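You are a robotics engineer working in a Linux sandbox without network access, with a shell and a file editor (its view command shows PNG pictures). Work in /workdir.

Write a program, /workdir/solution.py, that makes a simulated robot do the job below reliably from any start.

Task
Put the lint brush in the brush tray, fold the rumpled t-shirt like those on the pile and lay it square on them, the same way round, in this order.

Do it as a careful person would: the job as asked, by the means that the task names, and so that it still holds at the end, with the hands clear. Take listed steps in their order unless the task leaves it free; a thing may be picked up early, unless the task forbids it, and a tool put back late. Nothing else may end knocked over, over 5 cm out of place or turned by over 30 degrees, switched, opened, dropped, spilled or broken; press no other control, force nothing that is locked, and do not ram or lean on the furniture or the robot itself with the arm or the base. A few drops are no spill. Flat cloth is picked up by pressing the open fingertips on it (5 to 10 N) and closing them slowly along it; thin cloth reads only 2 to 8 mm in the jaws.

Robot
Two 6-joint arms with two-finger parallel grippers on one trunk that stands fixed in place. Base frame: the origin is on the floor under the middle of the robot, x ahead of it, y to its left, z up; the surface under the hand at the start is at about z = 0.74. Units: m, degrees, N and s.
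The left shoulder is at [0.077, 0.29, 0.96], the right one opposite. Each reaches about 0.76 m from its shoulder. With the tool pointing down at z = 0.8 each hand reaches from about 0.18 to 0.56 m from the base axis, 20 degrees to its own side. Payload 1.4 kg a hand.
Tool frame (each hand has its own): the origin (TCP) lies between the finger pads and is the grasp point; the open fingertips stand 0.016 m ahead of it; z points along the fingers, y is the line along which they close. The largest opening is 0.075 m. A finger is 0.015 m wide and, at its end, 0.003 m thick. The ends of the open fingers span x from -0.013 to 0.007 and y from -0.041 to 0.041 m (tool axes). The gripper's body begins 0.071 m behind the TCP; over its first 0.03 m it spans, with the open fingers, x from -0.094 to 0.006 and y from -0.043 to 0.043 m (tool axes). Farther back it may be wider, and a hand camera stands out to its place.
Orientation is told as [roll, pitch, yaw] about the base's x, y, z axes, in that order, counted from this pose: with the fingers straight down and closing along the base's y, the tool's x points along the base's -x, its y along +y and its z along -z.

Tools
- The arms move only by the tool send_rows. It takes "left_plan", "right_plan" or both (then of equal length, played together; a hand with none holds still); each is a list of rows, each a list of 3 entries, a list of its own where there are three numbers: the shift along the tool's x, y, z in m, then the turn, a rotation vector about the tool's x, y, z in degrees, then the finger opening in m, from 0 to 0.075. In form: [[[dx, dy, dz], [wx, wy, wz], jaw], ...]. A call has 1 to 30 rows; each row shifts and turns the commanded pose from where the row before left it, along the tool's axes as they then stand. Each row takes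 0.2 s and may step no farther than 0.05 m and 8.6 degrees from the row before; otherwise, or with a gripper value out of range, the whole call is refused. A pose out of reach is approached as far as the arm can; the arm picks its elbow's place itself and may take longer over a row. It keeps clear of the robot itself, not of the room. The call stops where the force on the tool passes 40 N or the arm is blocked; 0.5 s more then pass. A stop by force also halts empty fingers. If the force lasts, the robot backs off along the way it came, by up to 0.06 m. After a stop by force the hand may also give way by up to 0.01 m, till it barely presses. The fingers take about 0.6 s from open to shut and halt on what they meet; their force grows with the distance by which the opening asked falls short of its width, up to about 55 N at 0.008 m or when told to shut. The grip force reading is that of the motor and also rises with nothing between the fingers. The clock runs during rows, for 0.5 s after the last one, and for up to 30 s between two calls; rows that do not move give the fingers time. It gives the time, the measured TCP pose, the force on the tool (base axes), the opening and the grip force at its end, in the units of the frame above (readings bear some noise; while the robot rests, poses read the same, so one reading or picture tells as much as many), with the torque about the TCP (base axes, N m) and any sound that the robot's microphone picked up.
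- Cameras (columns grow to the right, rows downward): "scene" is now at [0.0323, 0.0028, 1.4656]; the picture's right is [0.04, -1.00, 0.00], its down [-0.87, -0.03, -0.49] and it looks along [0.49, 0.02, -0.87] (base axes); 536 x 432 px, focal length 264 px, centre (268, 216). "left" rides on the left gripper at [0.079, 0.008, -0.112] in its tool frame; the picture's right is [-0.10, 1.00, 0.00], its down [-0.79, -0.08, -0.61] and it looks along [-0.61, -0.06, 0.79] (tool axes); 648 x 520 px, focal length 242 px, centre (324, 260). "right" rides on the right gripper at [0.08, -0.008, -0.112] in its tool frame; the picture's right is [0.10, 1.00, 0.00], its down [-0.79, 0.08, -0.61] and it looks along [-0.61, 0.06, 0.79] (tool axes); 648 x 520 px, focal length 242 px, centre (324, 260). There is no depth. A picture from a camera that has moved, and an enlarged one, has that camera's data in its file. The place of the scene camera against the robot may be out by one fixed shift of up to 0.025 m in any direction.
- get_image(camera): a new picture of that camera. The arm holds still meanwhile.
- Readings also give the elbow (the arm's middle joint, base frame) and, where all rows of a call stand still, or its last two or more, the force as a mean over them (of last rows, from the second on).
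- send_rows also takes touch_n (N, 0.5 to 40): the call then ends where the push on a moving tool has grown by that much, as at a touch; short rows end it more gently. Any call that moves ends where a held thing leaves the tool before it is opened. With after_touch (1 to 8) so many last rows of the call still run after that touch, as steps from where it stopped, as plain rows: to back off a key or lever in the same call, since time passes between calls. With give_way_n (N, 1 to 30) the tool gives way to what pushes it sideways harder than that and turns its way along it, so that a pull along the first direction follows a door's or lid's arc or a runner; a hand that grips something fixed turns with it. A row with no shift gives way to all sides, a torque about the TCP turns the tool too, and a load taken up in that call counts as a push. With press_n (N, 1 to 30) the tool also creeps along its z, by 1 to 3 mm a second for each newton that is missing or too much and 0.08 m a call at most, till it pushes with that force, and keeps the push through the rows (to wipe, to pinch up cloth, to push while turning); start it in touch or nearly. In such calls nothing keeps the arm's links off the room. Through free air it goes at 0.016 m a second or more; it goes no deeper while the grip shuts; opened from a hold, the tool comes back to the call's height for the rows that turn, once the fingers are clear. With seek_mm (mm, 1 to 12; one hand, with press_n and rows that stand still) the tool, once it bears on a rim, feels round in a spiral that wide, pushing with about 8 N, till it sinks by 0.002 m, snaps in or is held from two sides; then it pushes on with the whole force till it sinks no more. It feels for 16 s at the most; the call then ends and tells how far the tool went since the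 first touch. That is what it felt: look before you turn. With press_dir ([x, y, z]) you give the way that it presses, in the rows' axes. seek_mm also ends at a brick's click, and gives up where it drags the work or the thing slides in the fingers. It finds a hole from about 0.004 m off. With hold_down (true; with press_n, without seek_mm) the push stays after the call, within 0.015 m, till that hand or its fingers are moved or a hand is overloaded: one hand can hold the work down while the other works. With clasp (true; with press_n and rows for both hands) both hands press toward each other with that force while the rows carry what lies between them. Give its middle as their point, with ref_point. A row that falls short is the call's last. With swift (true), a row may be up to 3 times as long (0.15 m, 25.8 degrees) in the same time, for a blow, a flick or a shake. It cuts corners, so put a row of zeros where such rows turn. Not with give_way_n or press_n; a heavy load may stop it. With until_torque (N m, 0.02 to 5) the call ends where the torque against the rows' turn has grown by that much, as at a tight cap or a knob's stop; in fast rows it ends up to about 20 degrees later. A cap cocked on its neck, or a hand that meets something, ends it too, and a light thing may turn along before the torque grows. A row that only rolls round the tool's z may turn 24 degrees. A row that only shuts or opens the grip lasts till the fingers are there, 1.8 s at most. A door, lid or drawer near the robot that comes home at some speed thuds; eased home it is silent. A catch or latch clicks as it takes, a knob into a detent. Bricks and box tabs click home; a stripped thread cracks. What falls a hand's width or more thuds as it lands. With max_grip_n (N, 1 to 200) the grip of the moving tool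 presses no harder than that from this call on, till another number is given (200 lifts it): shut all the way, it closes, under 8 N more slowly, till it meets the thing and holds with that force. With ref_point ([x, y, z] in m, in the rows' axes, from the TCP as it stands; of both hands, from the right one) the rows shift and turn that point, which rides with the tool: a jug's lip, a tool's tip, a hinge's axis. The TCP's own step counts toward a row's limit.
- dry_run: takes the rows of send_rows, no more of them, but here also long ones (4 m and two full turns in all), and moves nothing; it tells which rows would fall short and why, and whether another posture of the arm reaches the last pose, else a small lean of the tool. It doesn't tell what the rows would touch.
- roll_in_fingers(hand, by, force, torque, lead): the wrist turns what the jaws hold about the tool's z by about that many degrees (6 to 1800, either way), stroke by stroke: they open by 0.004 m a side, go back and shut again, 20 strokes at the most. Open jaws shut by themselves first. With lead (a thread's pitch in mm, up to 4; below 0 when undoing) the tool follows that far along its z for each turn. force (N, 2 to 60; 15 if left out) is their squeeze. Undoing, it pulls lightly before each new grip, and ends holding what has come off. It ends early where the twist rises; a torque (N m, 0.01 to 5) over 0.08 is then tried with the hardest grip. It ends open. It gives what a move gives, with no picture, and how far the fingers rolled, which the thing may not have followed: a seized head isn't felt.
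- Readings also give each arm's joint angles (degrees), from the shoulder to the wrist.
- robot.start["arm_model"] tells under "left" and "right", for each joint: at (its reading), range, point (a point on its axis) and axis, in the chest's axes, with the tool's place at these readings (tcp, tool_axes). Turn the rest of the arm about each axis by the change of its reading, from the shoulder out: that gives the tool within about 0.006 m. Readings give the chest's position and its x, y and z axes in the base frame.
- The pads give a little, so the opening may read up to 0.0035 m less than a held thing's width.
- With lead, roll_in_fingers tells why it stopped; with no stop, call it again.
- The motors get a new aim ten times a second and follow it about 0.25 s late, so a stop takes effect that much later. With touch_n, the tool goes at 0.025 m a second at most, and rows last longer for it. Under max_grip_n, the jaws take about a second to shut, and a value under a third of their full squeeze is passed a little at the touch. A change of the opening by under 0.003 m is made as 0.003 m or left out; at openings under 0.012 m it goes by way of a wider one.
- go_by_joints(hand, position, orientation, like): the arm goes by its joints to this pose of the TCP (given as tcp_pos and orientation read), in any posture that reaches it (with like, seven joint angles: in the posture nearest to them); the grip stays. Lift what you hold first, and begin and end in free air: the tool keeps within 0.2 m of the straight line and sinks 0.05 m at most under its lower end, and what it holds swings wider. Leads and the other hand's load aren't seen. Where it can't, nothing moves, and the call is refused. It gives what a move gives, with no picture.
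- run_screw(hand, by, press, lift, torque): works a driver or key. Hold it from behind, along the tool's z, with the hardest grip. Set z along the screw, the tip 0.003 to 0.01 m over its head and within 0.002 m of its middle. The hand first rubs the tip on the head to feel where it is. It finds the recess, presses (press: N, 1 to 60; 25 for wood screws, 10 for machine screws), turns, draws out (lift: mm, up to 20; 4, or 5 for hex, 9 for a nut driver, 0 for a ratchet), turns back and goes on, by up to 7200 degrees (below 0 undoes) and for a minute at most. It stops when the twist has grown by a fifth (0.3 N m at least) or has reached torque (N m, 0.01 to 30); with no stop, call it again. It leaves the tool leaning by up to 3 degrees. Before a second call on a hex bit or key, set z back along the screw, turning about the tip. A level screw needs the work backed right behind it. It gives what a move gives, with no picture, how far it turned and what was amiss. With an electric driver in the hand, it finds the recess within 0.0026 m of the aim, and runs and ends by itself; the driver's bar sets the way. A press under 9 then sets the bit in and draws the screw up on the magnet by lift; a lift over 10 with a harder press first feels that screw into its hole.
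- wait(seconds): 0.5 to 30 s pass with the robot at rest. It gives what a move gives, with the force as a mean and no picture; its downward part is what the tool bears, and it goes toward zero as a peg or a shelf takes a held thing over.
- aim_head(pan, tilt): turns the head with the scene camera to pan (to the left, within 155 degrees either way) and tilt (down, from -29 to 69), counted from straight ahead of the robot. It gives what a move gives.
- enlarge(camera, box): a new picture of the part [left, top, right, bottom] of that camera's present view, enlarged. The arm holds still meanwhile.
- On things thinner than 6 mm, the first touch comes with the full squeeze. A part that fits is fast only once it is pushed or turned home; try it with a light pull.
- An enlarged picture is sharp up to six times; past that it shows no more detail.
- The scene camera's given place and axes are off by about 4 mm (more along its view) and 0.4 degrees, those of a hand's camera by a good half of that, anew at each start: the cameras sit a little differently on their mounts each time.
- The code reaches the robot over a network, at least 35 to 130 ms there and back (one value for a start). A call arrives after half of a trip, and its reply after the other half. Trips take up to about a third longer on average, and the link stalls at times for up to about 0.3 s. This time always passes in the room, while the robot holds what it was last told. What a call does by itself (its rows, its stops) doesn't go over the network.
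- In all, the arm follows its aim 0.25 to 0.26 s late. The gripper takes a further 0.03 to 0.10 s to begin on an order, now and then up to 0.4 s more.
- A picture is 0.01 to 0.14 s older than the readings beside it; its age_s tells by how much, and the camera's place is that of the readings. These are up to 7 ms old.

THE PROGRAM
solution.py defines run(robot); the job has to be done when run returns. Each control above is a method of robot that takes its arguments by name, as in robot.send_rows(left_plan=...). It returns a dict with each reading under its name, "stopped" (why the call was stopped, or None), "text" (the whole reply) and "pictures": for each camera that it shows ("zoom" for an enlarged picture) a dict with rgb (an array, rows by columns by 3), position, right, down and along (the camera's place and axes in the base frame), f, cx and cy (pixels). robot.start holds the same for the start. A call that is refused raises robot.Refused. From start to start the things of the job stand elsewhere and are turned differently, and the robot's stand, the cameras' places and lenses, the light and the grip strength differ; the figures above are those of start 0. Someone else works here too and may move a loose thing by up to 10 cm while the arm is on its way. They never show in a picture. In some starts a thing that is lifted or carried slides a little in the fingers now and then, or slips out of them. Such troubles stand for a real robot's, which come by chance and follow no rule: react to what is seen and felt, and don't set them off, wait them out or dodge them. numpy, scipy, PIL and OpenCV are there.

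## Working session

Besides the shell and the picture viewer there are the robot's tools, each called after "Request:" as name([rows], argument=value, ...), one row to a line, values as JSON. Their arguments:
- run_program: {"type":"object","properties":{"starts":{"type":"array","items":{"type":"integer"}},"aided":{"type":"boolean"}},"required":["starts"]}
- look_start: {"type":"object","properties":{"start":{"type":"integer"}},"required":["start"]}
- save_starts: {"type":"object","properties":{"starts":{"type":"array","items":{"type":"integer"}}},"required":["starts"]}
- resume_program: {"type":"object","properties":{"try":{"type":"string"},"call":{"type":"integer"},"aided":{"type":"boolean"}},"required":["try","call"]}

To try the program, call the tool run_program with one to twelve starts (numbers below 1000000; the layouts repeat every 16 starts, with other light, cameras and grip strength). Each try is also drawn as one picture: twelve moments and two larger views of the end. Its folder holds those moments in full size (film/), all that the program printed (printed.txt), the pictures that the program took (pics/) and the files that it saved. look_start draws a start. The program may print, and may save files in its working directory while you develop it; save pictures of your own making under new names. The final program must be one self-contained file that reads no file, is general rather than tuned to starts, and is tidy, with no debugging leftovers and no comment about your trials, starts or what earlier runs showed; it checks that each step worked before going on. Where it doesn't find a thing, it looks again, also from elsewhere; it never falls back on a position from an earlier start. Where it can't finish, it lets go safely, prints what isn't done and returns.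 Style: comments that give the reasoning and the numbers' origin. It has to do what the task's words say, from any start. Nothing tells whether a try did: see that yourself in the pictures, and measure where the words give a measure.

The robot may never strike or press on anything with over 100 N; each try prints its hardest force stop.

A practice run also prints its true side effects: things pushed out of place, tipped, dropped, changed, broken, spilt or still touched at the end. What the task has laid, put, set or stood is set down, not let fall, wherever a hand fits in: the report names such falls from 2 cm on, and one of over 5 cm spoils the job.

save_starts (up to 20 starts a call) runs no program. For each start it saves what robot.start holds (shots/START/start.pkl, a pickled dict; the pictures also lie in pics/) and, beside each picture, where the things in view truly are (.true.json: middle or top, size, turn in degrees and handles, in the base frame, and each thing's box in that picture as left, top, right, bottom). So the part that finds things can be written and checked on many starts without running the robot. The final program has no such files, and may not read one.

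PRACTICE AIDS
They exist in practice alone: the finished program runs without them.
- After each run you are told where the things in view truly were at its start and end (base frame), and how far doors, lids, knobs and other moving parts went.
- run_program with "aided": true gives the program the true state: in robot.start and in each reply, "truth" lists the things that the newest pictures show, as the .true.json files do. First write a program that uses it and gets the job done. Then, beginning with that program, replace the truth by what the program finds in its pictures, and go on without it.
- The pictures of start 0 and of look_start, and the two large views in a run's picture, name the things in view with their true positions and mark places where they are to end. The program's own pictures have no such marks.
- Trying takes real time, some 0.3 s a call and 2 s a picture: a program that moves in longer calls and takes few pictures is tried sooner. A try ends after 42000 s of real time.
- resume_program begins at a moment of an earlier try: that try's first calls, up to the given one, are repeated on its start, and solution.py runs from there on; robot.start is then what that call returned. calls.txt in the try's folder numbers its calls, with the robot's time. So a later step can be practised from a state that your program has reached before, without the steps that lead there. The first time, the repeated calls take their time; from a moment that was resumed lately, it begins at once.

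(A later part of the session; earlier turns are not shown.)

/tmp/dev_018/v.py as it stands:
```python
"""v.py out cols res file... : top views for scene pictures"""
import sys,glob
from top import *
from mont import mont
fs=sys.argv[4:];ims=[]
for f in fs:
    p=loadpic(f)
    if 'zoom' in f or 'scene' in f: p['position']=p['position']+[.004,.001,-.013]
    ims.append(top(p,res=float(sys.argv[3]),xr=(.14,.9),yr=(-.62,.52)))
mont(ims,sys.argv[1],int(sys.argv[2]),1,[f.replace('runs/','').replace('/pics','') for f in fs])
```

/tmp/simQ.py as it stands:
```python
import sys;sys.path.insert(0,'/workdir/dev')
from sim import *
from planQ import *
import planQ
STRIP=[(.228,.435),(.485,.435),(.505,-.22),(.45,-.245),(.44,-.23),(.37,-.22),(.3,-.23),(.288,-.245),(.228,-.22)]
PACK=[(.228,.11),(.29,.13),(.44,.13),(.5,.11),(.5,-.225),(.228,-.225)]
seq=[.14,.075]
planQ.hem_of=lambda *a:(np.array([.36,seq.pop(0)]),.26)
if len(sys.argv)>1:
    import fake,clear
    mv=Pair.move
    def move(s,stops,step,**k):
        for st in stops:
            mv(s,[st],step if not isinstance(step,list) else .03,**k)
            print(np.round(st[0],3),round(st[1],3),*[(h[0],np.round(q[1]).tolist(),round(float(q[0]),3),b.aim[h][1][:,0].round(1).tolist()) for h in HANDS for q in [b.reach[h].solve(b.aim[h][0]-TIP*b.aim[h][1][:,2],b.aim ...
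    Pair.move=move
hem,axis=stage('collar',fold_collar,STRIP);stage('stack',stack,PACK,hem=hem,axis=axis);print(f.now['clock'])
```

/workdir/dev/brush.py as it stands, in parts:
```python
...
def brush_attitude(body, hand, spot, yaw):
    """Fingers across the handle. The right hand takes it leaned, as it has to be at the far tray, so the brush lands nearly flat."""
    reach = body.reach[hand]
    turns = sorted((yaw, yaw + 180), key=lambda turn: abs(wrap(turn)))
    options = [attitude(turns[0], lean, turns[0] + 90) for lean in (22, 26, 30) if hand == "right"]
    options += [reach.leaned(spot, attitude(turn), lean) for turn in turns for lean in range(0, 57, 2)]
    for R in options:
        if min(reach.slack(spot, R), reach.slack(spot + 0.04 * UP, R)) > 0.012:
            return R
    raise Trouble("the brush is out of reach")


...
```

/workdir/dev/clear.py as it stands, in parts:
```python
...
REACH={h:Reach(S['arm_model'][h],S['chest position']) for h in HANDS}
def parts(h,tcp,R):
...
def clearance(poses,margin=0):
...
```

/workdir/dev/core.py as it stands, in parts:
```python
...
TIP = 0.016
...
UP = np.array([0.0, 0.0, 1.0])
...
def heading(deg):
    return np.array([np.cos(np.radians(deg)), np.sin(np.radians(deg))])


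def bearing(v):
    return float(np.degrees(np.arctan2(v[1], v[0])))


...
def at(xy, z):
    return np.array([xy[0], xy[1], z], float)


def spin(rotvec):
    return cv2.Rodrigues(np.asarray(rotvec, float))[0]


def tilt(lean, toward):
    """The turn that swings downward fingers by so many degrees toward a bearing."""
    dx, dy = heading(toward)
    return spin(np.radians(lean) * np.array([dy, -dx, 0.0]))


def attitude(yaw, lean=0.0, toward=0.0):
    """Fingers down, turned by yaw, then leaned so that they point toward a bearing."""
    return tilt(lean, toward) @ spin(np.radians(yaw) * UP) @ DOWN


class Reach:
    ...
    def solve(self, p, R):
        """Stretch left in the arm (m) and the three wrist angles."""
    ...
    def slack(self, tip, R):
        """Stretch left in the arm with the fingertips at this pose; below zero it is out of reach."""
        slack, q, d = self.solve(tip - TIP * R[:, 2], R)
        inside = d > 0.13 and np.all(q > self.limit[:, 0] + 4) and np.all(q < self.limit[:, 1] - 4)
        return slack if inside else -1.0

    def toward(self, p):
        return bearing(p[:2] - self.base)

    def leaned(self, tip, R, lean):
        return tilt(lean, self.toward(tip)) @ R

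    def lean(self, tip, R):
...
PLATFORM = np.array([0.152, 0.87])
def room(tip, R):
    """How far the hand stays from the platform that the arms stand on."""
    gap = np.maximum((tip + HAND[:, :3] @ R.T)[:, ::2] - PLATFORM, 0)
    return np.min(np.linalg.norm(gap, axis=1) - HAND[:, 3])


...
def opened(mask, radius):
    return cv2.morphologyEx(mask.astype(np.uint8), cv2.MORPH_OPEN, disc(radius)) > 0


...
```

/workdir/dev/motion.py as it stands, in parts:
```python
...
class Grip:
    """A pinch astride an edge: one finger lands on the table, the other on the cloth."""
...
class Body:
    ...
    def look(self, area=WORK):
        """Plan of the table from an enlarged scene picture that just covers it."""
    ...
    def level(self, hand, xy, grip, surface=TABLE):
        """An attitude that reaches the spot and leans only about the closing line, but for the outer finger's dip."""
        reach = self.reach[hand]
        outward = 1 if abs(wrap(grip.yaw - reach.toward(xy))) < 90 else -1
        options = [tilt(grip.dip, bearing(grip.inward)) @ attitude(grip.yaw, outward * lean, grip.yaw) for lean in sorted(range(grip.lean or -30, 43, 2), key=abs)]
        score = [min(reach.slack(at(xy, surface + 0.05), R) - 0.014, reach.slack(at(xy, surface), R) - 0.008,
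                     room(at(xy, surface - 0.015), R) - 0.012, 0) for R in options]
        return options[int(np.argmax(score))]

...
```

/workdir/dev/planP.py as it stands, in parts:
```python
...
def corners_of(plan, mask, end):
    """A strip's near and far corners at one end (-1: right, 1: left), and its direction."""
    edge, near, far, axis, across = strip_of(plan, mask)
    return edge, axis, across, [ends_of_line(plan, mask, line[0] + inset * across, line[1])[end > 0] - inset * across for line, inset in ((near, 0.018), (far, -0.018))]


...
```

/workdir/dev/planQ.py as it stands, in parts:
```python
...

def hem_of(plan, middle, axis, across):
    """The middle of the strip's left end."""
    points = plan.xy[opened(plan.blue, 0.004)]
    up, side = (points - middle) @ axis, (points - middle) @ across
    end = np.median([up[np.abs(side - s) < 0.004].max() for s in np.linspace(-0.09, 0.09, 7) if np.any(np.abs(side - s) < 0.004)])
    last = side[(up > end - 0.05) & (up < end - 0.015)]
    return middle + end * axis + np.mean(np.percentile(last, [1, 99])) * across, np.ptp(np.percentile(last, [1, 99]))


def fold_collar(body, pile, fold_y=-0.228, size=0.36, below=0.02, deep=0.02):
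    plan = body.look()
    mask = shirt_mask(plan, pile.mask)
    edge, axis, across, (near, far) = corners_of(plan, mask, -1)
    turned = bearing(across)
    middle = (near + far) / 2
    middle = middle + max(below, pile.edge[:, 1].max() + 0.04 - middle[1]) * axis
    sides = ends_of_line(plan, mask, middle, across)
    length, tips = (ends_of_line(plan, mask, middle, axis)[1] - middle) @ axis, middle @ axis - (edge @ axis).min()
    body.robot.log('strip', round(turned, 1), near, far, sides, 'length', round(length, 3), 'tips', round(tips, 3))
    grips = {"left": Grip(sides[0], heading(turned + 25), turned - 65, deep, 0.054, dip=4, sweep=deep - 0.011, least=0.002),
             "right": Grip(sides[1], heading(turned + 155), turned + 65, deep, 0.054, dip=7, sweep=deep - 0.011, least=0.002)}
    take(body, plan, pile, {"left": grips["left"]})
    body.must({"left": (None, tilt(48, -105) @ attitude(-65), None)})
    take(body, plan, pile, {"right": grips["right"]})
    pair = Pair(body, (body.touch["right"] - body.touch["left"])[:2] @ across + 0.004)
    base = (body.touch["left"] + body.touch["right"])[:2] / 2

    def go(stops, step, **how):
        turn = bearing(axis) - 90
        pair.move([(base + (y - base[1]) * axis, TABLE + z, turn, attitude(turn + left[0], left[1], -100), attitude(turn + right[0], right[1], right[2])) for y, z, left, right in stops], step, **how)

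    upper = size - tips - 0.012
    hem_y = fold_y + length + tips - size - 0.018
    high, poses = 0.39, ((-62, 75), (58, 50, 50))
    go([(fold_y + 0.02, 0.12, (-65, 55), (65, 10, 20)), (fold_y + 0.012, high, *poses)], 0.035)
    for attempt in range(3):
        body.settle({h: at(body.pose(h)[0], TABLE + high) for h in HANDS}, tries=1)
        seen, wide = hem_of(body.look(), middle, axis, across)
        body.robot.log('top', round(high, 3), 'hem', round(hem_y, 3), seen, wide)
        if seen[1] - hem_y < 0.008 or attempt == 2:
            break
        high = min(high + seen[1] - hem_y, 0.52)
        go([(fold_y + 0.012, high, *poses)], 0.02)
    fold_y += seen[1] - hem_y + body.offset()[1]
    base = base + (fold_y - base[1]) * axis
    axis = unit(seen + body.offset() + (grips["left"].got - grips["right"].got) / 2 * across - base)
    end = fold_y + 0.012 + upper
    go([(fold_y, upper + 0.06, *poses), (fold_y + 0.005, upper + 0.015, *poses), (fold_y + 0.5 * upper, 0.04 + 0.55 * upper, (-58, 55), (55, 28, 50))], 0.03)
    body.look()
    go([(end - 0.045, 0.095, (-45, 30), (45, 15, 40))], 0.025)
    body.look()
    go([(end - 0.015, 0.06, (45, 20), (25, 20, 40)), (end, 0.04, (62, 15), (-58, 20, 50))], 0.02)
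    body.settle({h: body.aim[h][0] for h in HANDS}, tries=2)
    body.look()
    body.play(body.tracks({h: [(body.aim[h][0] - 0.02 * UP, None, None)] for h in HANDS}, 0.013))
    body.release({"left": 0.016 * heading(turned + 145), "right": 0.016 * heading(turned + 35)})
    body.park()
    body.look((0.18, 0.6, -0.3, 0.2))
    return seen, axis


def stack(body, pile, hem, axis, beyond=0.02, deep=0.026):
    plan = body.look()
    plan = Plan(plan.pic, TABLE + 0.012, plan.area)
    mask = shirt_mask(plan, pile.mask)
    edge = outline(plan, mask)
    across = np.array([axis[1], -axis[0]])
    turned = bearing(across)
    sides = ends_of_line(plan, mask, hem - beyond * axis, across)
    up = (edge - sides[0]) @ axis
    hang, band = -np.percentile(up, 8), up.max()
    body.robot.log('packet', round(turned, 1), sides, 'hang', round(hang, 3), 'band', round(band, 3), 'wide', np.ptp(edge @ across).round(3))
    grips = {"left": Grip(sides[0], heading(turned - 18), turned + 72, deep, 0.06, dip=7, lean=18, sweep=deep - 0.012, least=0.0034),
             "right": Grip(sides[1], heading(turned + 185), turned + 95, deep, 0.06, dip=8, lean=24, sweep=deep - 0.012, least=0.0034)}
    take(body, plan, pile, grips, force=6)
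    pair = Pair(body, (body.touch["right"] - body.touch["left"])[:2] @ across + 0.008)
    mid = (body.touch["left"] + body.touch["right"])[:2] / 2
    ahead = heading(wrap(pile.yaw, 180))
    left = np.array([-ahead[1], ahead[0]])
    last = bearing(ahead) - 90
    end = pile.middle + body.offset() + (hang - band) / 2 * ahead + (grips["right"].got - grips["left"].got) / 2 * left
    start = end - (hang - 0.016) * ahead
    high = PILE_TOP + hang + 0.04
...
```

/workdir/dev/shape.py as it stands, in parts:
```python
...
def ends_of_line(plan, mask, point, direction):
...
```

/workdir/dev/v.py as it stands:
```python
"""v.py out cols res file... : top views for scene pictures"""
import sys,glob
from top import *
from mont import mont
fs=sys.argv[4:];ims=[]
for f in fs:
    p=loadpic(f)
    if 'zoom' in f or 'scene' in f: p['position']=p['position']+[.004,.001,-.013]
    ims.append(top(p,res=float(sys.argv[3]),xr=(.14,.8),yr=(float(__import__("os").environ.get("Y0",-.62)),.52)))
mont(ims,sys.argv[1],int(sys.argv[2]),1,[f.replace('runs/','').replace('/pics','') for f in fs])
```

```bash
cd /workdir; cat > dev/lg.sh <<'E'
#!/bin/bash
grep -v "^#\|^      [lr] \|^      things\|^sight" /workdir/runs/$1/log.txt | sed -n "/${2:-.}/,\$p" | sed 's/ open.*top/ top/; s/^ *shirt//; s/, /,/g; s/{}//; s/array//g; s/np.float64//g' | sed -E 's/(\.[0-9]{3})[0-9]+/\1/g' | uniq | cut -c1-200
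E
chmod +x dev/lg.sh; dev/lg.sh 049_start4; ls runs/049_start4/pics | grep png | tr '\n' ' '; cat dev/c.py /tmp/v.py dev/fin.py
```

```text
 [[0.327,0.409,0.747],[0.372,0.416,0.753],[0.453,-0.132,0.755],[0.428,-0.133,0.745]] neck [0.398,-0.233,0.742] top 0.778 
strip 3.5 [ 0.252 -0.241] [ 0.542 -0.209] (([ 0.251,-0.214]),([ 0.526 ,-0.197])) length 0.637 tips 0.051
pinched left deep 0.029 of 0.02 width 0.005
pinched right deep 0.024 of 0.02 width 0.002
 [[0.345,0.128,0.747],[0.392,0.132,0.754],[0.399,-0.135,0.977],[0.419,-0.177,1.054]] neck [0.395,-0.27,1.094] top 1.145 
top 0.39 hem 0.082 [0.364 0.141] 0.240
 [[0.349,0.062,0.747],[0.397,0.065,0.754],[0.378,-0.141,1.024],[0.408,-0.181,1.077]] neck [0.4,-0.271,1.158] top 1.205 
top 0.449 hem 0.082 [0.368 0.075] 0.239
 [[0.349,0.058,0.747],[0.397,0.063,0.754],[0.422,-0.041,0.764],[0.349,-0.045,0.809]] neck [0.382,-0.139,0.915] top 0.972 
 [[0.349,0.058,0.748],[0.397,0.062,0.756],[0.423,-0.037,0.749],[0.358,0.007,0.751]] neck [0.376,-0.02,0.8] top 0.876 
 [[0.349,0.058,0.746],[0.397,0.065,0.749],[0.422,-0.036,0.749],[0.358,0.01,0.749]] neck [0.372,0.119,0.772] top 0.814 
 [[0.349,0.058,0.745],[0.397,0.065,0.749],[0.422,-0.036,0.749],[0.358,0.01,0.75]] neck [0.369,0.143,0.742] top 0.799 
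S (([0.368,0.075]),([-0.050, 0.998 ]))
== state packet after call 37
 [[0.349,0.058,0.745],[0.397,0.065,0.749],[0.422,-0.036,0.749],[0.358,0.01,0.75]] neck [0.369,0.143,0.742] top 0.799 
packet 2.9 (([0.223,0.048]),([0.500,0.062])) hang 0.267 band 0.098 wide 0.307
pinched left deep 0.031 of 0.026 width 0.005
pinched right deep 0.027 of 0.026 width 0.005
carry 0.233 [ 0.192 -0.399] [ 0.444 -0.397]
 [[0.349,0.061,0.746],[0.39,0.071,0.749],[0.492,-0.106,0.885],[0.356,-0.079,0.959]] neck [0.415,-0.016,1.022] top 1.101 
 [[0.344,-0.197,0.746],[0.383,-0.226,0.76],[0.238,-0.442,0.964],[0.232,-0.343,0.985]] neck [0.268,-0.382,1.053] top 1.12 
 [[0.344,-0.198,0.746],[0.384,-0.226,0.762],[0.303,-0.502,0.78],[0.4,-0.348,0.783]] neck [0.498,-0.382,0.784] top 0.865 
== state done after call 58
 [[0.343,-0.198,0.746],[0.381,-0.228,0.755],[0.303,-0.502,0.78],[0.398,-0.347,0.783]] neck [0.497,-0.383,0.781] top 0.831 
140_zoom.png 142_left.png 154_right.png 164_zoom.png 166_zoom.png 169_zoom.png 171_zoom.png 175_zoom.png 180_zoom.png 181_zoom.png 183_left.png 184_right.png 195_scene.png 197_scene.png 199_scene.png 203_zoom.png 204_zoom.png """c.py run height idx:l,t,r,b ... : brightened crops of a run's pictures (idx counts all its pictures)"""
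import sys,glob,cv2,numpy as np
fs=sorted(glob.glob(f'/workdir/runs/{sys.argv[1]}/pics/*.png'));H=int(sys.argv[2]);rows=[[]]
for a in sys.argv[3:]:
    if a=='/': rows.append([]);continue
    k,_,b=a.partition(':');b=[float(v) for v in b.split(',')] if b else [0,0,1,1]
    i=cv2.imread(fs[int(k)]);h,w=i.shape[:2];i=i[int(b[1]*h):int(b[3]*h),int(b[0]*w):int(b[2]*w)];s=H/i.shape[0]
    i=np.clip(255*(cv2.resize(i,None,fx=s,fy=s,interpolation=cv2.INTER_CUBIC if s>1 else cv2.INTER_AREA)/255.)**.75,0,255).astype(np.uint8)
    cv2.putText(i,fs[int(k)].split('/')[-1][:-4],(3,14),0,.45,(0,255,255),1);rows[-1].append(i)
rows=[np.hstack(r) for r in rows];W=max(r.shape[1] for r in rows)
cv2.imwrite('/workdir/view/a.png',np.vstack([np.pad(r,((0,0),(0,W-r.shape[1]),(0,0))) for r in rows]))
import sys,glob;sys.path.insert(0,'/workdir/dev')
from top import *
from mont import mont
ims=[];lab=[]
for a in sys.argv[3:]:
    run,ks=a.split(':');z=sorted(glob.glob(f'/workdir/runs/{run}/pics/*zoom.png'))
    for k in ks.split(','):
        p=loadpic(z[int(k)]);p['position']=p['position']+[.004,.001,-.013]
        ims.append(top(p,z=.745,res=float(sys.argv[2]),xr=(.17,.65),yr=(-.3,.46)));lab.append(run[:3]+' '+z[int(k)][-12:-9])
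mont(ims,'/workdir/view/a.png',int(sys.argv[1]),1,lab)
"""fin.py cols res run_start... : top view of the last zoom with the true outline of the top pile shirt (yellow) and +-2.5 cm (thin)"""
import sys,glob,re,pickle
from top import *
from mont import mont
from shape import *
cols,res=int(sys.argv[1]),float(sys.argv[2]);ims=[];lab=[]
for pat in sys.argv[3:]:
  pat,_,k=pat.partition(':')
  for d in sorted(glob.glob('/workdir/runs/'+pat),key=lambda d:(d.split('_start')[0],int(d.split('start')[-1]))):
    z=sorted(glob.glob(d+'/pics/*zoom.png'),key=lambda f:int(f.split('/')[-1].split('_')[0]));p=loadpic(z[int(k or -1)]);p['position']=p['position']+np.array([.004,.001,-.013])
    st=sorted(glob.glob(d+'/state_*.pkl'));pile=pickle.load(open(st[0],'rb'))['pile'] if st else None
    area=(.13,.62,-.6,-.19);Plan.CELL=res;pl=Plan(p,.792,area);im=np.clip(255*(pl.rgb[...,::-1]/255.)**.75,0,255).astype(np.uint8).copy()
    if pile is not None:
        a,b=heading(pile.yaw),heading(pile.yaw+90)
        for m,c in((0,(0,255,255)),(.025,(0,0,255)),(-.025,(0,0,255))):
            q=np.array([pl.cell(pile.middle+s*(pile.length/2+m)*a+t*(pile.width/2+m)*b)[::-1] for s,t in((1,1),(1,-1),(-1,-1),(-1,1))])
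            cv2.polylines(im,[np.round(q).astype(np.int32)],True,c,1)
    ims.append(im);lab.append(d.split('/')[-1])
mont(ims,'/workdir/view/a.png',cols,1,lab)
```

```bash
cd /workdir; python3 dev/c.py 049_start4 330 0:.1,.3,.72,1 4:.1,.1,.9,1 5:.2,.2,.8,1 6:.2,.2,.8,1 / 7:.2,.2,.8,1 8 12:.2,.2,.8,.8 / 13:.3,.2,1,1 14:.4,.3,1,.8 16
```

```text
(no output)
```

View /workdir/view/a.png

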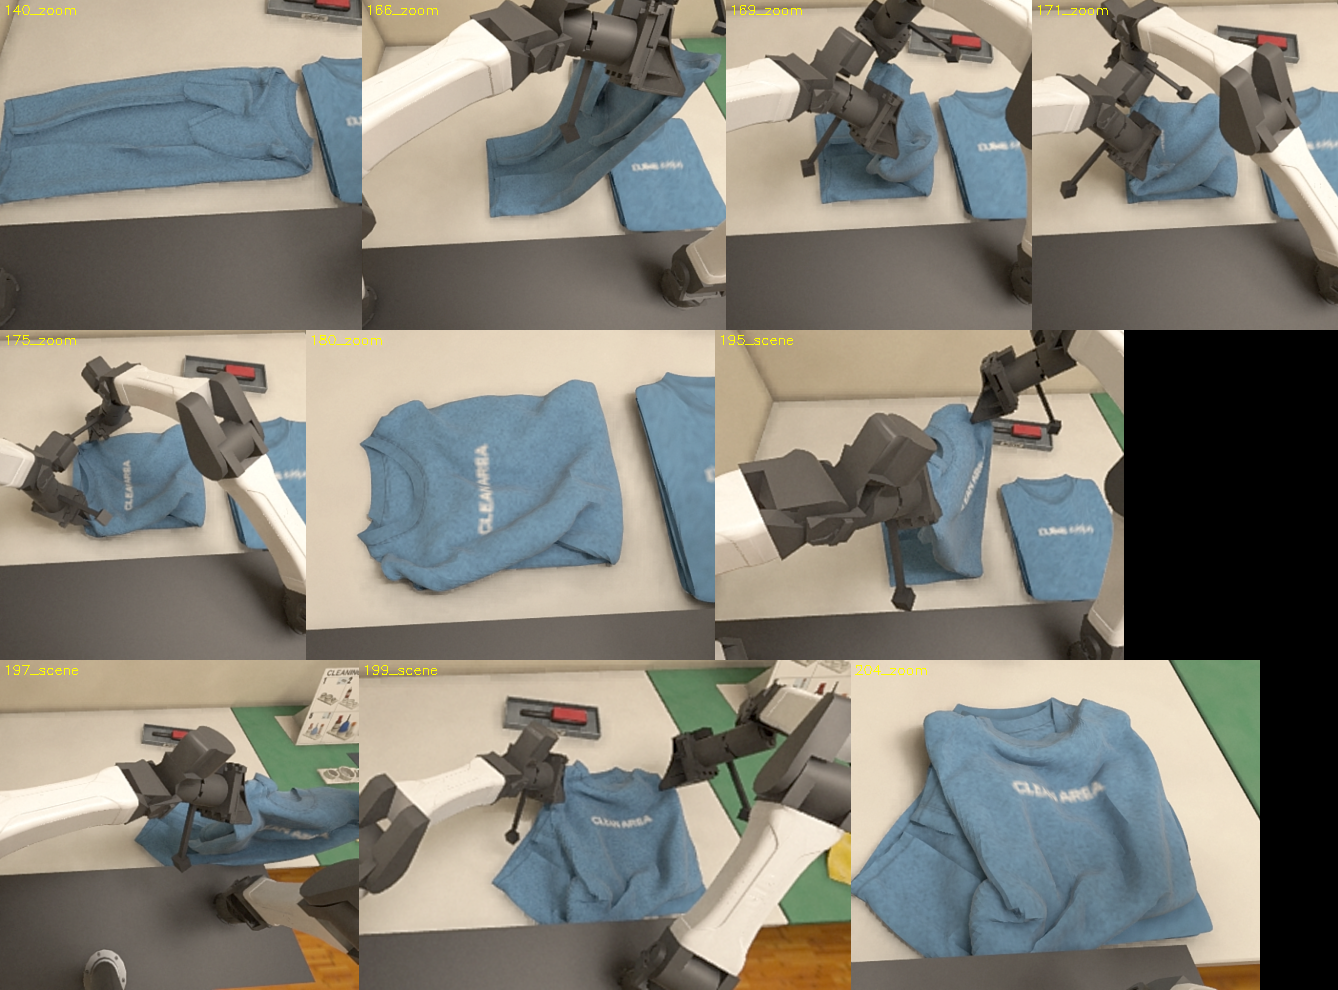

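```bash
cd /workdir/dev; grep -A2 "^#\(2[0-9]\|3[0-3]\) send" ../runs/049_start4/log.txt | grep "^      [lr]" | cut -c7-100 | awk 'NR%2==1{a=$0;next}{print a" | "$0}' | sed 's/ g [0-9.]*//g; s/, /,/g'; python3 - <<'E'
s=open('planQ.py').read()
s=s.replace("attitude(turn + left[0], left[1], -100)","attitude(turn + left[0], *left[1:])")
s=s.replace("((-62, 75), (58, 50, 50))","((-42, 62, -55), (42, 50, 42))").replace("(-65, 55), (65, 10, 20)","(-60, 50, -95), (60, 10, 20)").replace("(-58, 55), (55, 28, 50))","(-40, 30, -45), (40, 28, 40))")
s=s.replace("(-45, 30), (45, 15, 40)","(-35, 15, -45), (35, 15, 40)").replace("(45, 20), (25","(45, 20, -100), (25").replace("(62, 15), (-58","(62, 15, -100), (-58")
s=s.replace('@ across + 0.004)','@ across + 0.016)').replace("return seen, axis","return seen, wide, axis").replace("hem, axis, beyond=0.02, deep=0.026","hem, wide, axis, beyond=0.038")
s=s.replace('''    grips = {"left": Grip(sides[0], heading(turned - 18), turned + 72, deep, 0.06, dip=7, lean=18, sweep=deep - 0.012, least=0.0034),
             "right": Grip(sides[1], heading(turned + 185), turned + 95, deep, 0.06, dip=8, lean=24, sweep=deep - 0.012, least=0.0034)}
''','''    deep = [np.clip(abs((side - hem) @ across) - wide / 2 + 0.022, 0.028, 0.046) for side in sides]
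    grips = {"left": Grip(sides[0], heading(turned - 18), turned + 72, deep[0], deep[0] + 0.029, dip=7, lean=18, sweep=deep[0] / 2 + 0.006, least=0.0034),
             "right": Grip(sides[1], heading(turned + 185), turned + 95, deep[1], deep[1] + 0.029, dip=8, lean=24, sweep=deep[1] / 2 + 0.006, least=0.0034)}
''')
s=s.replace("end = fold_y + 0.012 + upper","end = fold_y + upper - 0.005")
open('planQ.py','w').write(s)
E
python3 /tmp/simQ.py 2>&1 | tail -3; sed -i 's/hem,axis=stage(.collar.,fold_collar,STRIP);stage(.stack.,stack,PACK,hem=hem,axis=axis)/s=stage("collar",fold_collar,STRIP);stage("stack",lambda b,p:stack(b,p,*s),PACK)/' /tmp/simQ.py;python3 /tmp/simQ.py
```

```text
r [0.4977,-0.185,0.7573] [5.7,-4.2,67.8] F [5.3,1.3,9.1] w 0.0021 | r [0.4855,-0.1882,0.788] [7.8,-2.7,67.7] F [-4.9,-1.7,-0.2] w 0.0021
l [0.2738,-0.2116,1.1351] [-66.2,-46.4,-26.9] F [-2.1,1.8,-5.6] w 0.0054 | r [0.4876,-0.2185,1.1413] [-14.7,-49.1,68.8] F [-2.2,1.4,-1.6] w 0.0021
l [0.2766,-0.2126,1.1893] [-75.3,-51.7,-19.4] F [6.2,-8.2,4.5] w 0.0054 | r [0.4876,-0.2189,1.1948] [-31.1,-54.4,81.5] F [8.4,0.4,6.0] w 0.0021
l [0.2653,-0.0792,0.963] [-45.5,-35.5,-40.0] F [-0.3,0.5,-1.4] w 0.0054 | r [0.487,-0.0845,0.9686] [-4.3,-27.9,59.3] F [-8.4,-4.0,-3.9] w 0.0021
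l [0.2629,0.0262,0.8694] [-26.5,-17.8,-38.9] F [-0.3,-0.8,2.5] w 0.0054 | r [0.4802,0.0313,0.8636] [-3.0,-20.4,49.1] F [-9.9,-8.3,-1.7] w 0.0021
l [0.2546,0.0737,0.8096] [-4.4,14.7,63.6] F [4.1,-1.8,-0.1] w 0.0051 | r [0.4786,0.078,0.7971] [18.2,4.4,-53.6] F [7.2,6.6,-0.6] w 0.0021
l [0.2571,0.074,0.8015] [-4.7,14.8,63.7] F [0.5,-1.7,2.0] w 0.0051 | r [0.4827,0.0801,0.801] [19.0,4.5,-53.8] F [9.2,7.2,-1.5] w 0.0021
l [0.2574,0.075,0.7963] [-4.6,14.7,63.9] F [-1.0,-1.2,1.6] w 0.0051 | r [0.4819,0.0796,0.7979] [19.1,4.5,-53.8] F [4.6,4.0,0.2] w 0.0021
    hem,axis=stage('collar',fold_collar,STRIP);stage('stack',stack,PACK,hem=hem,axis=axis);print(f.now['clock'])
    ^^^^^^^^
ValueError: too many values to unpack (expected 2)
[ 0.35925879 -0.40008081] 0.35367617797851564 0.28262661743164064 0.4373640716075897
-- collar from call 1
CLOSE call 18 0.013 Lrail-Rupper 8 [[0.25, -0.2, 1.1], [0.5, -0.22, 1.1]]
CLOSE call 22 0.004 Lrail-Rupper 2 [[0.25, -0.22, 1.11], [0.5, -0.23, 1.12]]
-- stack from call 29
88.4
```

Request:
resume_program(try="048_start4", call=112, aided=true)

```text
start 4: the program ran to its end; ended at 276 s after 46 calls; force stops 0; side effects: none; picture: runs/050_start4/film.png
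truly, at the start (base frame, m): lint brush middle [0.328, 0.245, 0.752], turned -20.0 degrees; cleanroom t-shirt middle [0.451, -0.041, 0.754], its own corners (two of the hem, then the upper outer ends) [[0.212, 0.164, 0.742], [0.201, -0.19, 0.764], [0.577, -0.237, 0.743], [0.594, 0.231, 0.747]], the middle of its top edge [0.597, -0.049, 0.77], 44% lying open; folded cleanroom t-shirt middle [0.367, -0.396, 0.769], turned -89.0 degrees; folded cleanroom t-shirt middle [0.385, -0.403, 0.749], turned -91.0 degrees
truly, at the end (base frame, m): lint brush middle [0.739, -0.35, 0.756], turned -102.0 degrees; brush tray top [0.735, -0.345, 0.744], turned -103.0 degrees; cleanroom t-shirt middle [0.341, -0.075, 0.755], its own corners (two of the hem, then the upper outer ends) [[0.34, 0.112, 0.747], [0.385, 0.114, 0.749], [0.463, -0.09, 0.751], [0.274, -0.064, 0.749]], the middle of its top edge [0.329, 0.051, 0.753], 30% lying open; folded cleanroom t-shirt middle [0.367, -0.396, 0.769], turned -89.0 degrees; folded cleanroom t-shirt middle [0.385, -0.403, 0.749], turned -91.0 degrees
Trouble('a pose was out of reach') ['    self.must(ways)', '    ~~~~~~~~~^^^^^^', '  File "/workdir/dev/motion.py", line 103, in must']
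```

```bash
cd /workdir; dev/lg.sh 050_start4; grep "STOP\|!!" runs/050_start4/log.txt | cut -c1-250; ls runs/050_start4/pics | grep png | tr '\n' ' '
```

```text
 [[0.327,0.409,0.747],[0.372,0.416,0.753],[0.453,-0.132,0.755],[0.428,-0.133,0.745]] neck [0.398,-0.233,0.742] top 0.778 
strip 3.5 [ 0.252 -0.241] [ 0.542 -0.209] (([ 0.251,-0.214]),([ 0.526 ,-0.197])) length 0.637 tips 0.051
pinched left deep 0.032 of 0.02 width 0.005
pinched right deep 0.024 of 0.02 width 0.002
 [[0.348,0.144,0.747],[0.396,0.146,0.754],[0.451,-0.134,0.941],[0.404,-0.177,1.022]] neck [0.396,-0.268,1.093] top 1.152 
top 0.39 hem 0.082 [0.310  0.041] 0.136
 [[0.34,0.112,0.747],[0.387,0.113,0.753],[0.462,-0.09,0.754],[0.298,-0.066,0.812]] neck [0.367,-0.172,0.907] top 0.974 
 [[0.34,0.112,0.747],[0.387,0.113,0.753],[0.462,-0.09,0.752],[0.273,-0.065,0.749]] neck [0.342,-0.074,0.808] top 0.868 
 [[0.34,0.112,0.747],[0.388,0.113,0.754],[0.462,-0.089,0.75],[0.274,-0.064,0.749]] neck [0.318,0.062,0.76] top 0.802 
 [[0.34,0.112,0.747],[0.385,0.114,0.749],[0.463,-0.09,0.751],[0.274,-0.064,0.749]] neck [0.329,0.051,0.753] top 0.798 
S (([0.310 ,0.041]),(0.136),([-0.236, 0.971]))
== state packet after call 38
 [[0.34,0.112,0.747],[0.385,0.114,0.749],[0.463,-0.09,0.751],[0.274,-0.064,0.749]] neck [0.329,0.051,0.753] top 0.798 
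packet 13.7 (([ 0.181,-0.028]),([0.480  ,0.044])) hang 0.249 band 0.133 wide 0.348
 [[0.34,0.112,0.747],[0.385,0.114,0.749],[0.463,-0.09,0.751],[0.274,-0.064,0.749]] neck [0.329,0.051,0.753] top 0.798 
#9 send_rows {'left_plan': 3} t=212.6 real=135 STOP stopped in row 3 (left hand): the held thing left the tool; the commanded pose is now the measured one
#35 send_rows {'left_plan': 2, 'right_plan': 2} t=249.2 real=750 !!left hand out of reach, approached as far as the arm can: row 2 (row 2: joint 6 at its end (1 is at the shoulder); short by 0.011 m and 1.0 degrees)
#36 send_rows {'left_plan': 8, 'right_plan': 8} t=255.4 real=820 !!left hand out of reach, approached as far as the arm can: row 4 (row 4: joint 6 at its end (1 is at the shoulder); short by 0.008 m and 0.0 degrees)
#40 send_rows {'left_plan': 27, 'right_plan': 27} t=264.9 real=850 !!left hand out of reach, approached as far as the arm can: row 24 (row 24: joint 6 at its end (1 is at the shoulder); short by 0.015 m and 4.0 degrees)
140_zoom.png 142_left.png 155_right.png 168_zoom.png 170_zoom.png 172_zoom.png 176_zoom.png 181_zoom.png 182_zoom.png 189_zoom.png 190_zoom.png 
```

```bash
cd /workdir; python3 dev/c.py 050_start4 330 1:.25,.3,.75,.85 2:.25,.3,.75,.85 3:.1,.1,.9,1 / 4:.2,.2,.8,1 5:.2,.2,.8,1 7
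```

```text
(no output)
```

View /workdir/view/a.png

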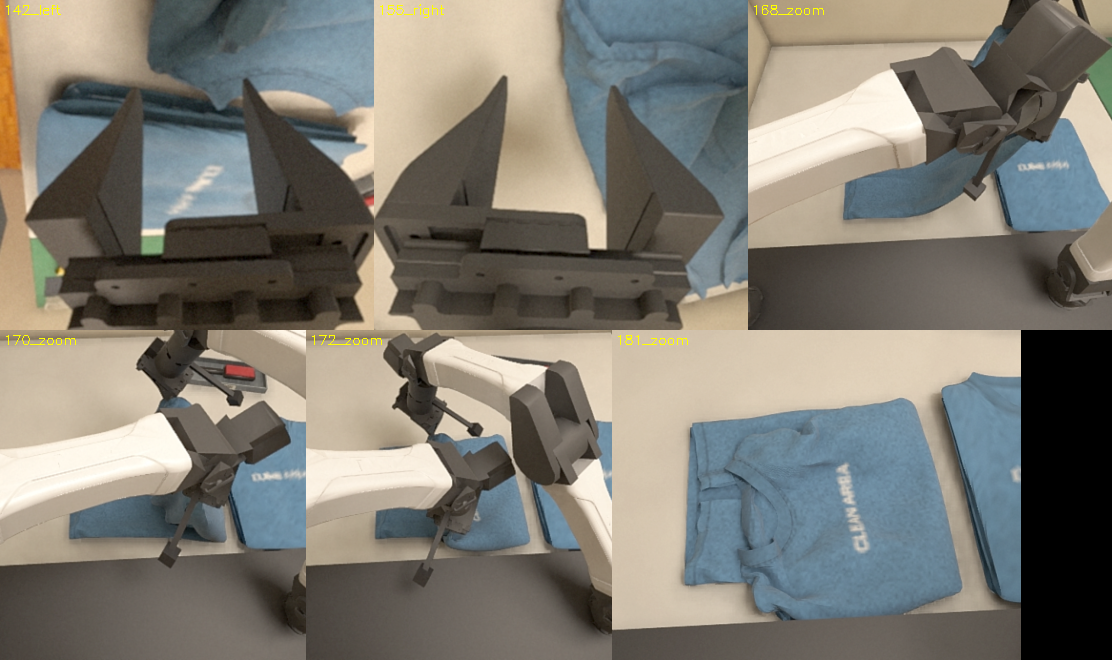

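```bash
cd /workdir/dev; python3 - <<'E'
s=open('core.py').read()
s=s.replace('''        return tilt(lean, self.toward(tip)) @ R
''','''        return self.unwound(tip, tilt(lean, self.toward(tip)) @ R)

    def unwound(self, tip, R):
        """The attitude, rolled back as far as the wrist's last joint needs it."""
        for _ in range(3):
            roll = self.solve(tip - TIP * R[:, 2], R)[1][2]
            excess = roll - np.clip(roll, self.limit[2, 0] + 7, self.limit[2, 1] - 7)
            if not excess:
                break
            R = R @ spin(-np.radians(excess) * UP)
        return R
''')
open('core.py','w').write(s)
s=open('motion.py').read()
s=s.replace("options = [tilt(grip.dip, bearing(grip.inward)) @ attitude(grip.yaw, outward * lean, grip.yaw) for","options = [reach.unwound(at(xy, surface), tilt(grip.dip, bearing(grip.inward)) @ attitude(grip.yaw, outward * lean, grip.yaw)) for")
open('motion.py','w').write(s)
s=open('brush.py').read()
s=s.replace("reach.leaned(spot, attitude(turn), lean) for","attitude(turn, lean, reach.toward(spot)) for")
open('brush.py','w').write(s)
s=open('planQ.py').read()
a=s.index("def hem_of");b=s.index("def fold_collar")
s=s[:a]+'''def near_corner(plan):
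    """The hem's corner next to the robot, which the arms never hide."""
    points = plan.xy[opened(plan.blue, 0.004)]
    x, y = points[np.argmax(points @ [-1, 1])]
    return np.array([points[np.abs(points[:, 1] - y + 0.03) < 0.006, 0].min(), points[np.abs(points[:, 0] - x - 0.025) < 0.006, 1].max()])


'''+s[b:]
s=s.replace('''    body.robot.log('strip',''','''    hem = np.mean(corners_of(plan, mask, 1)[3], axis=0)
    ends = ends_of_line(plan, mask, hem - 0.035 * axis, across)
    from_corner, wide = np.mean(ends, axis=0) + 0.035 * axis - near_corner(plan), np.linalg.norm(ends[1] - ends[0])
    body.robot.log('strip',''')
s=s.replace("seen, wide = hem_of(body.look(), middle, axis, across)","seen = near_corner(body.look()) + from_corner")
s=s.replace("((-42, 62, -55), (42, 50, 42))","((-46, 64, -66), (48, 50, 46))").replace("high, poses = 0.39,","high, poses = 0.42,")
open('planQ.py','w').write(s)
E
sed -i 's/^planQ.hem_of=.*/planQ.near_corner=lambda *a:np.array([.228,seq.pop(0)])/; s/^seq=.*/seq=[.435,.11,.075]/' /tmp/simQ.py; python3 /tmp/simQ.py
```

```text
[ 0.35925879 -0.40008081] 0.35367617797851564 0.28262661743164064 0.4373640716075897
-- collar from call 1
-- stack from call 29
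88.2
```

Request:
resume_program(try="048_start4", call=112, aided=true)

```text
start 4: the program ran to its end; ended at 305 s after 64 calls; force stops 0; side effects: none; picture: runs/051_start4/film.png
truly, at the start (base frame, m): lint brush middle [0.328, 0.245, 0.752], turned -20.0 degrees; cleanroom t-shirt middle [0.451, -0.041, 0.754], its own corners (two of the hem, then the upper outer ends) [[0.212, 0.164, 0.742], [0.201, -0.19, 0.764], [0.577, -0.237, 0.743], [0.594, 0.231, 0.747]], the middle of its top edge [0.597, -0.049, 0.77], 44% lying open; folded cleanroom t-shirt middle [0.367, -0.396, 0.769], turned -89.0 degrees; folded cleanroom t-shirt middle [0.385, -0.403, 0.749], turned -91.0 degrees
truly, at the end (base frame, m): lint brush middle [0.739, -0.35, 0.756], turned -102.0 degrees; brush tray top [0.735, -0.345, 0.744], turned -103.0 degrees; cleanroom t-shirt middle [0.334, -0.402, 0.8], its own corners (two of the hem, then the upper outer ends) [[0.453, -0.345, 0.781], [0.277, -0.303, 0.781], [0.296, -0.494, 0.78], [0.424, -0.394, 0.804]], the middle of its top edge [0.448, -0.386, 0.784], 25% lying open; folded cleanroom t-shirt middle [0.367, -0.396, 0.769], turned -89.0 degrees; folded cleanroom t-shirt middle [0.385, -0.402, 0.749], turned -91.0 degrees
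```

```bash
cd /workdir; dev/lg.sh 051_start4; grep "STOP\|!!" runs/051_start4/log.txt | cut -c1-250; ls runs/051_start4/pics | grep png | tr '\n' ' '; python3 dev/c.py 051_start4 300 -8 -7:.25,.25,.75,.8 -6:.25,.25,.75,.8 / -5:.2,.2,.8,.8 -4:.3,.2,1,1 -1
```

```text
 [[0.327,0.409,0.747],[0.372,0.416,0.753],[0.453,-0.132,0.755],[0.428,-0.133,0.745]] neck [0.398,-0.233,0.742] top 0.778 
strip 3.5 [ 0.252 -0.241] [ 0.542 -0.209] (([ 0.251,-0.214]),([ 0.526 ,-0.197])) length 0.637 tips 0.051
pinched left deep 0.030 of 0.02 width 0.005
pinched right deep 0.025 of 0.02 width 0.003
 [[0.346,0.107,0.747],[0.393,0.111,0.754],[0.374,-0.138,0.999],[0.414,-0.174,1.076]] neck [0.4,-0.263,1.126] top 1.177 
top 0.42 hem 0.082 [0.365 0.126] 0.245
 [[0.346,0.045,0.747],[0.393,0.052,0.754],[0.385,-0.15,1.036],[0.403,-0.184,1.098]] neck [0.403,-0.26,1.183] top 1.227 
top 0.464 hem 0.082 [0.367 0.060] 0.245
 [[0.347,0.044,0.747],[0.395,0.05,0.754],[0.397,-0.072,0.769],[0.327,-0.037,0.826]] neck [0.382,-0.14,0.908] top 0.983 
 [[0.347,0.044,0.747],[0.395,0.049,0.756],[0.4,-0.066,0.745],[0.32,-0.005,0.752]] neck [0.377,-0.039,0.802] top 0.874 
 [[0.347,0.044,0.748],[0.396,0.052,0.749],[0.4,-0.066,0.745],[0.321,-0.004,0.749]] neck [0.377,0.095,0.772] top 0.818 
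 [[0.347,0.044,0.746],[0.396,0.052,0.749],[0.4,-0.066,0.745],[0.32,-0.004,0.75]] neck [0.373,0.113,0.742] top 0.788 
S (([0.367,0.060]),(0.245),([-0.055, 0.998]))
== state packet after call 40
 [[0.347,0.044,0.746],[0.396,0.052,0.749],[0.4,-0.066,0.745],[0.32,-0.004,0.75]] neck [0.373,0.113,0.742] top 0.788 
packet 3.2 (([0.211,0.013]),([0.508,0.030])) hang 0.261 band 0.103 wide 0.319
pinched left deep 0.070 of 0.046 width 0.009
pinched right deep 0.043 of 0.038 width 0.004
carry 0.203 [ 0.192 -0.411] [ 0.436 -0.409]
 [[0.365,-0.037,1.016],[0.329,-0.041,0.742],[0.484,-0.138,0.882],[0.364,-0.111,1.011]] neck [0.41,-0.055,1.01] top 1.103 
 [[0.262,-0.303,1.028],[0.277,-0.303,0.781],[0.207,-0.483,0.927],[0.237,-0.372,1.042]] neck [0.261,-0.379,1.036] top 1.116 
 [[0.455,-0.341,0.781],[0.277,-0.303,0.781],[0.295,-0.494,0.78],[0.422,-0.391,0.82]] neck [0.464,-0.38,0.793] top 0.875 
== state done after call 62
 [[0.453,-0.345,0.781],[0.277,-0.303,0.781],[0.296,-0.494,0.78],[0.424,-0.394,0.804]] neck [0.448,-0.386,0.784] top 0.842 
140_zoom.png 142_left.png 155_right.png 167_zoom.png 170_zoom.png 172_zoom.png 174_zoom.png 179_zoom.png 184_zoom.png 185_zoom.png 187_left.png 188_right.png 200_scene.png 202_scene.png 204_scene.png 208_zoom.png 209_zoom.png 
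```

View /workdir/view/a.png

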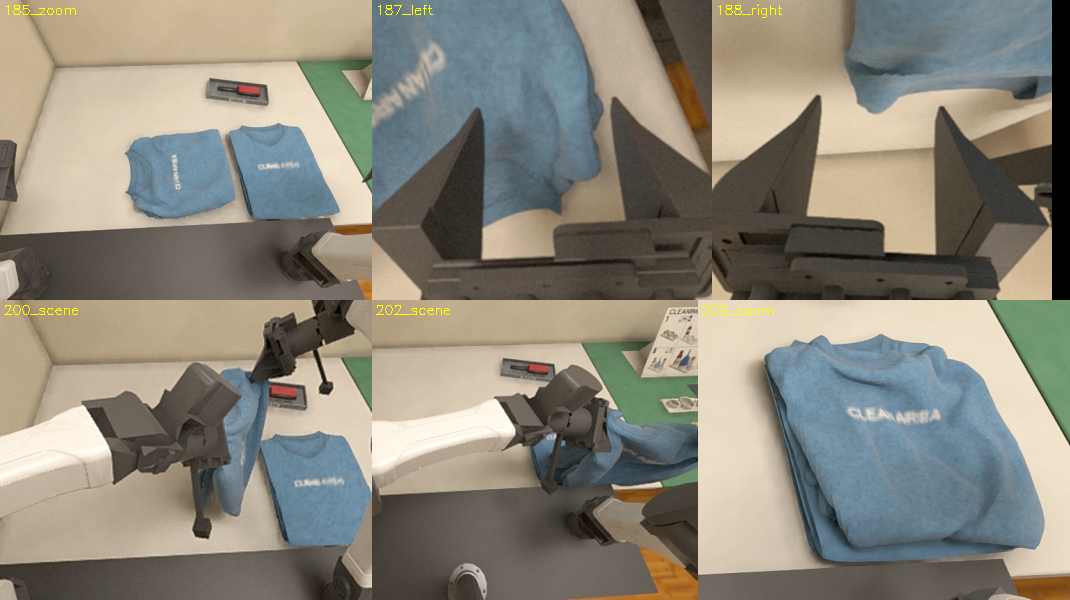

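```bash
cd /workdir/dev; cat > /tmp/s4.py <<'E'
import sys;sys.path.insert(0,'/workdir/dev')
from clear import *
far=(np.array([.3,.35,1.]),attitude(0))
for x in(.48,.495,.51):
  for yaw in(80,90,100):
    o=[]
    for dip in(8,12,16,20):
        best=None
        for lean in range(20,62,2):
            R=tilt(dip,yaw+90)@attitude(yaw,lean,yaw);tip=np.array([x,.025,.74])
            if min(REACH['right'].slack(tip,R),REACH['right'].slack(tip+.04*UP,R))>.008:
                c=clearance({'left':far,'right':(tip-TIP*R[:,2],R)});best=lean,round(float(c[0]),3),c[1][6:];break
        o.append(best)
    print(x,yaw,o)
for yaw in(65,75,85):
  for lean in(18,30,40):
    o=[]
    for dip in(7,11,15):
        R=tilt(dip,yaw-90)@attitude(yaw,-lean,yaw);x=.2
        while room(np.array([x,.025,.725]),R)<.014:x+=.001
        tip=np.array([x,.025,.74]);P=parts('left',tip-TIP*R[:,2],R)
        g=min(np.min(np.linalg.norm(np.maximum(a[:,::2]-PLATFORM,0),axis=1))-r for k,(a,r) in P.items() if k in('neck','hand'))
        o.append((round(x,3),round(REACH['left'].solve(tip-TIP*R[:,2],R)[1][2]),round(float(g),3)))
    print('L',yaw,lean,o)
E
python3 /tmp/s4.py; python3 /tmp/v.py 3 .0015 051_start4:0,-3 049_start4:-3; python3 -c "
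from PIL import Image
im=Image.open('/workdir/view/a.png');print(im.size)"
```

```text
0.48 80 [(22, 0.075, 'base-table'), (26, 0.075, 'base-table'), (30, 0.068, 'cam-table'), (34, 0.057, 'cam-table')]
0.48 90 [(26, 0.075, 'base-table'), (30, 0.069, 'cam-table'), (36, 0.054, 'cam-table'), (42, 0.038, 'cam-table')]
0.48 100 [(32, 0.065, 'cam-table'), (42, 0.04, 'cam-table'), (50, 0.019, 'cam-table'), (58, -0.002, 'cam-table')]
0.495 80 [(26, 0.075, 'base-table'), (30, 0.069, 'cam-table'), (34, 0.058, 'cam-table'), (38, 0.048, 'cam-table')]
0.495 90 [(30, 0.07, 'cam-table'), (36, 0.055, 'cam-table'), (42, 0.039, 'cam-table'), (48, 0.024, 'cam-table')]
0.495 100 [(40, 0.045, 'cam-table'), (50, 0.019, 'cam-table'), (60, -0.007, 'cam-table'), None]
0.51 80 [(30, 0.07, 'cam-table'), (34, 0.059, 'cam-table'), (38, 0.049, 'cam-table'), (42, 0.038, 'cam-table')]
0.51 90 [(36, 0.055, 'cam-table'), (42, 0.04, 'cam-table'), (48, 0.024, 'cam-table'), (54, 0.009, 'cam-table')]
0.51 100 [(50, 0.02, 'cam-table'), (60, -0.007, 'cam-table'), None, None]
L 65 18 [(0.226, -109, 0.06), (0.236, -108, 0.061), (0.246, -106, 0.061)]
L 65 30 [(0.21, -105, 0.055), (0.221, -104, 0.058), (0.232, -102, 0.059)]
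L 65 40 [(0.203, -102, 0.055), (0.209, -101, 0.053), (0.22, -99, 0.054)]
L 75 18 [(0.22, -122, 0.04), (0.231, -121, 0.04), (0.242, -120, 0.039)]
L 75 30 [(0.216, -117, 0.04), (0.222, -117, 0.036), (0.233, -115, 0.036)]
L 75 40 [(0.213, -115, 0.036), (0.215, -114, 0.028), (0.226, -113, 0.029)]
L 85 18 [(0.227, -134, 0.03), (0.23, -134, 0.022), (0.236, -134, 0.017)]
L 85 30 [(0.224, -130, 0.025), (0.227, -130, 0.018), (0.233, -129, 0.013)]
L 85 40 [(0.222, -128, 0.016), (0.225, -127, 0.009), (0.231, -126, 0.005)]
(1521, 320)
```

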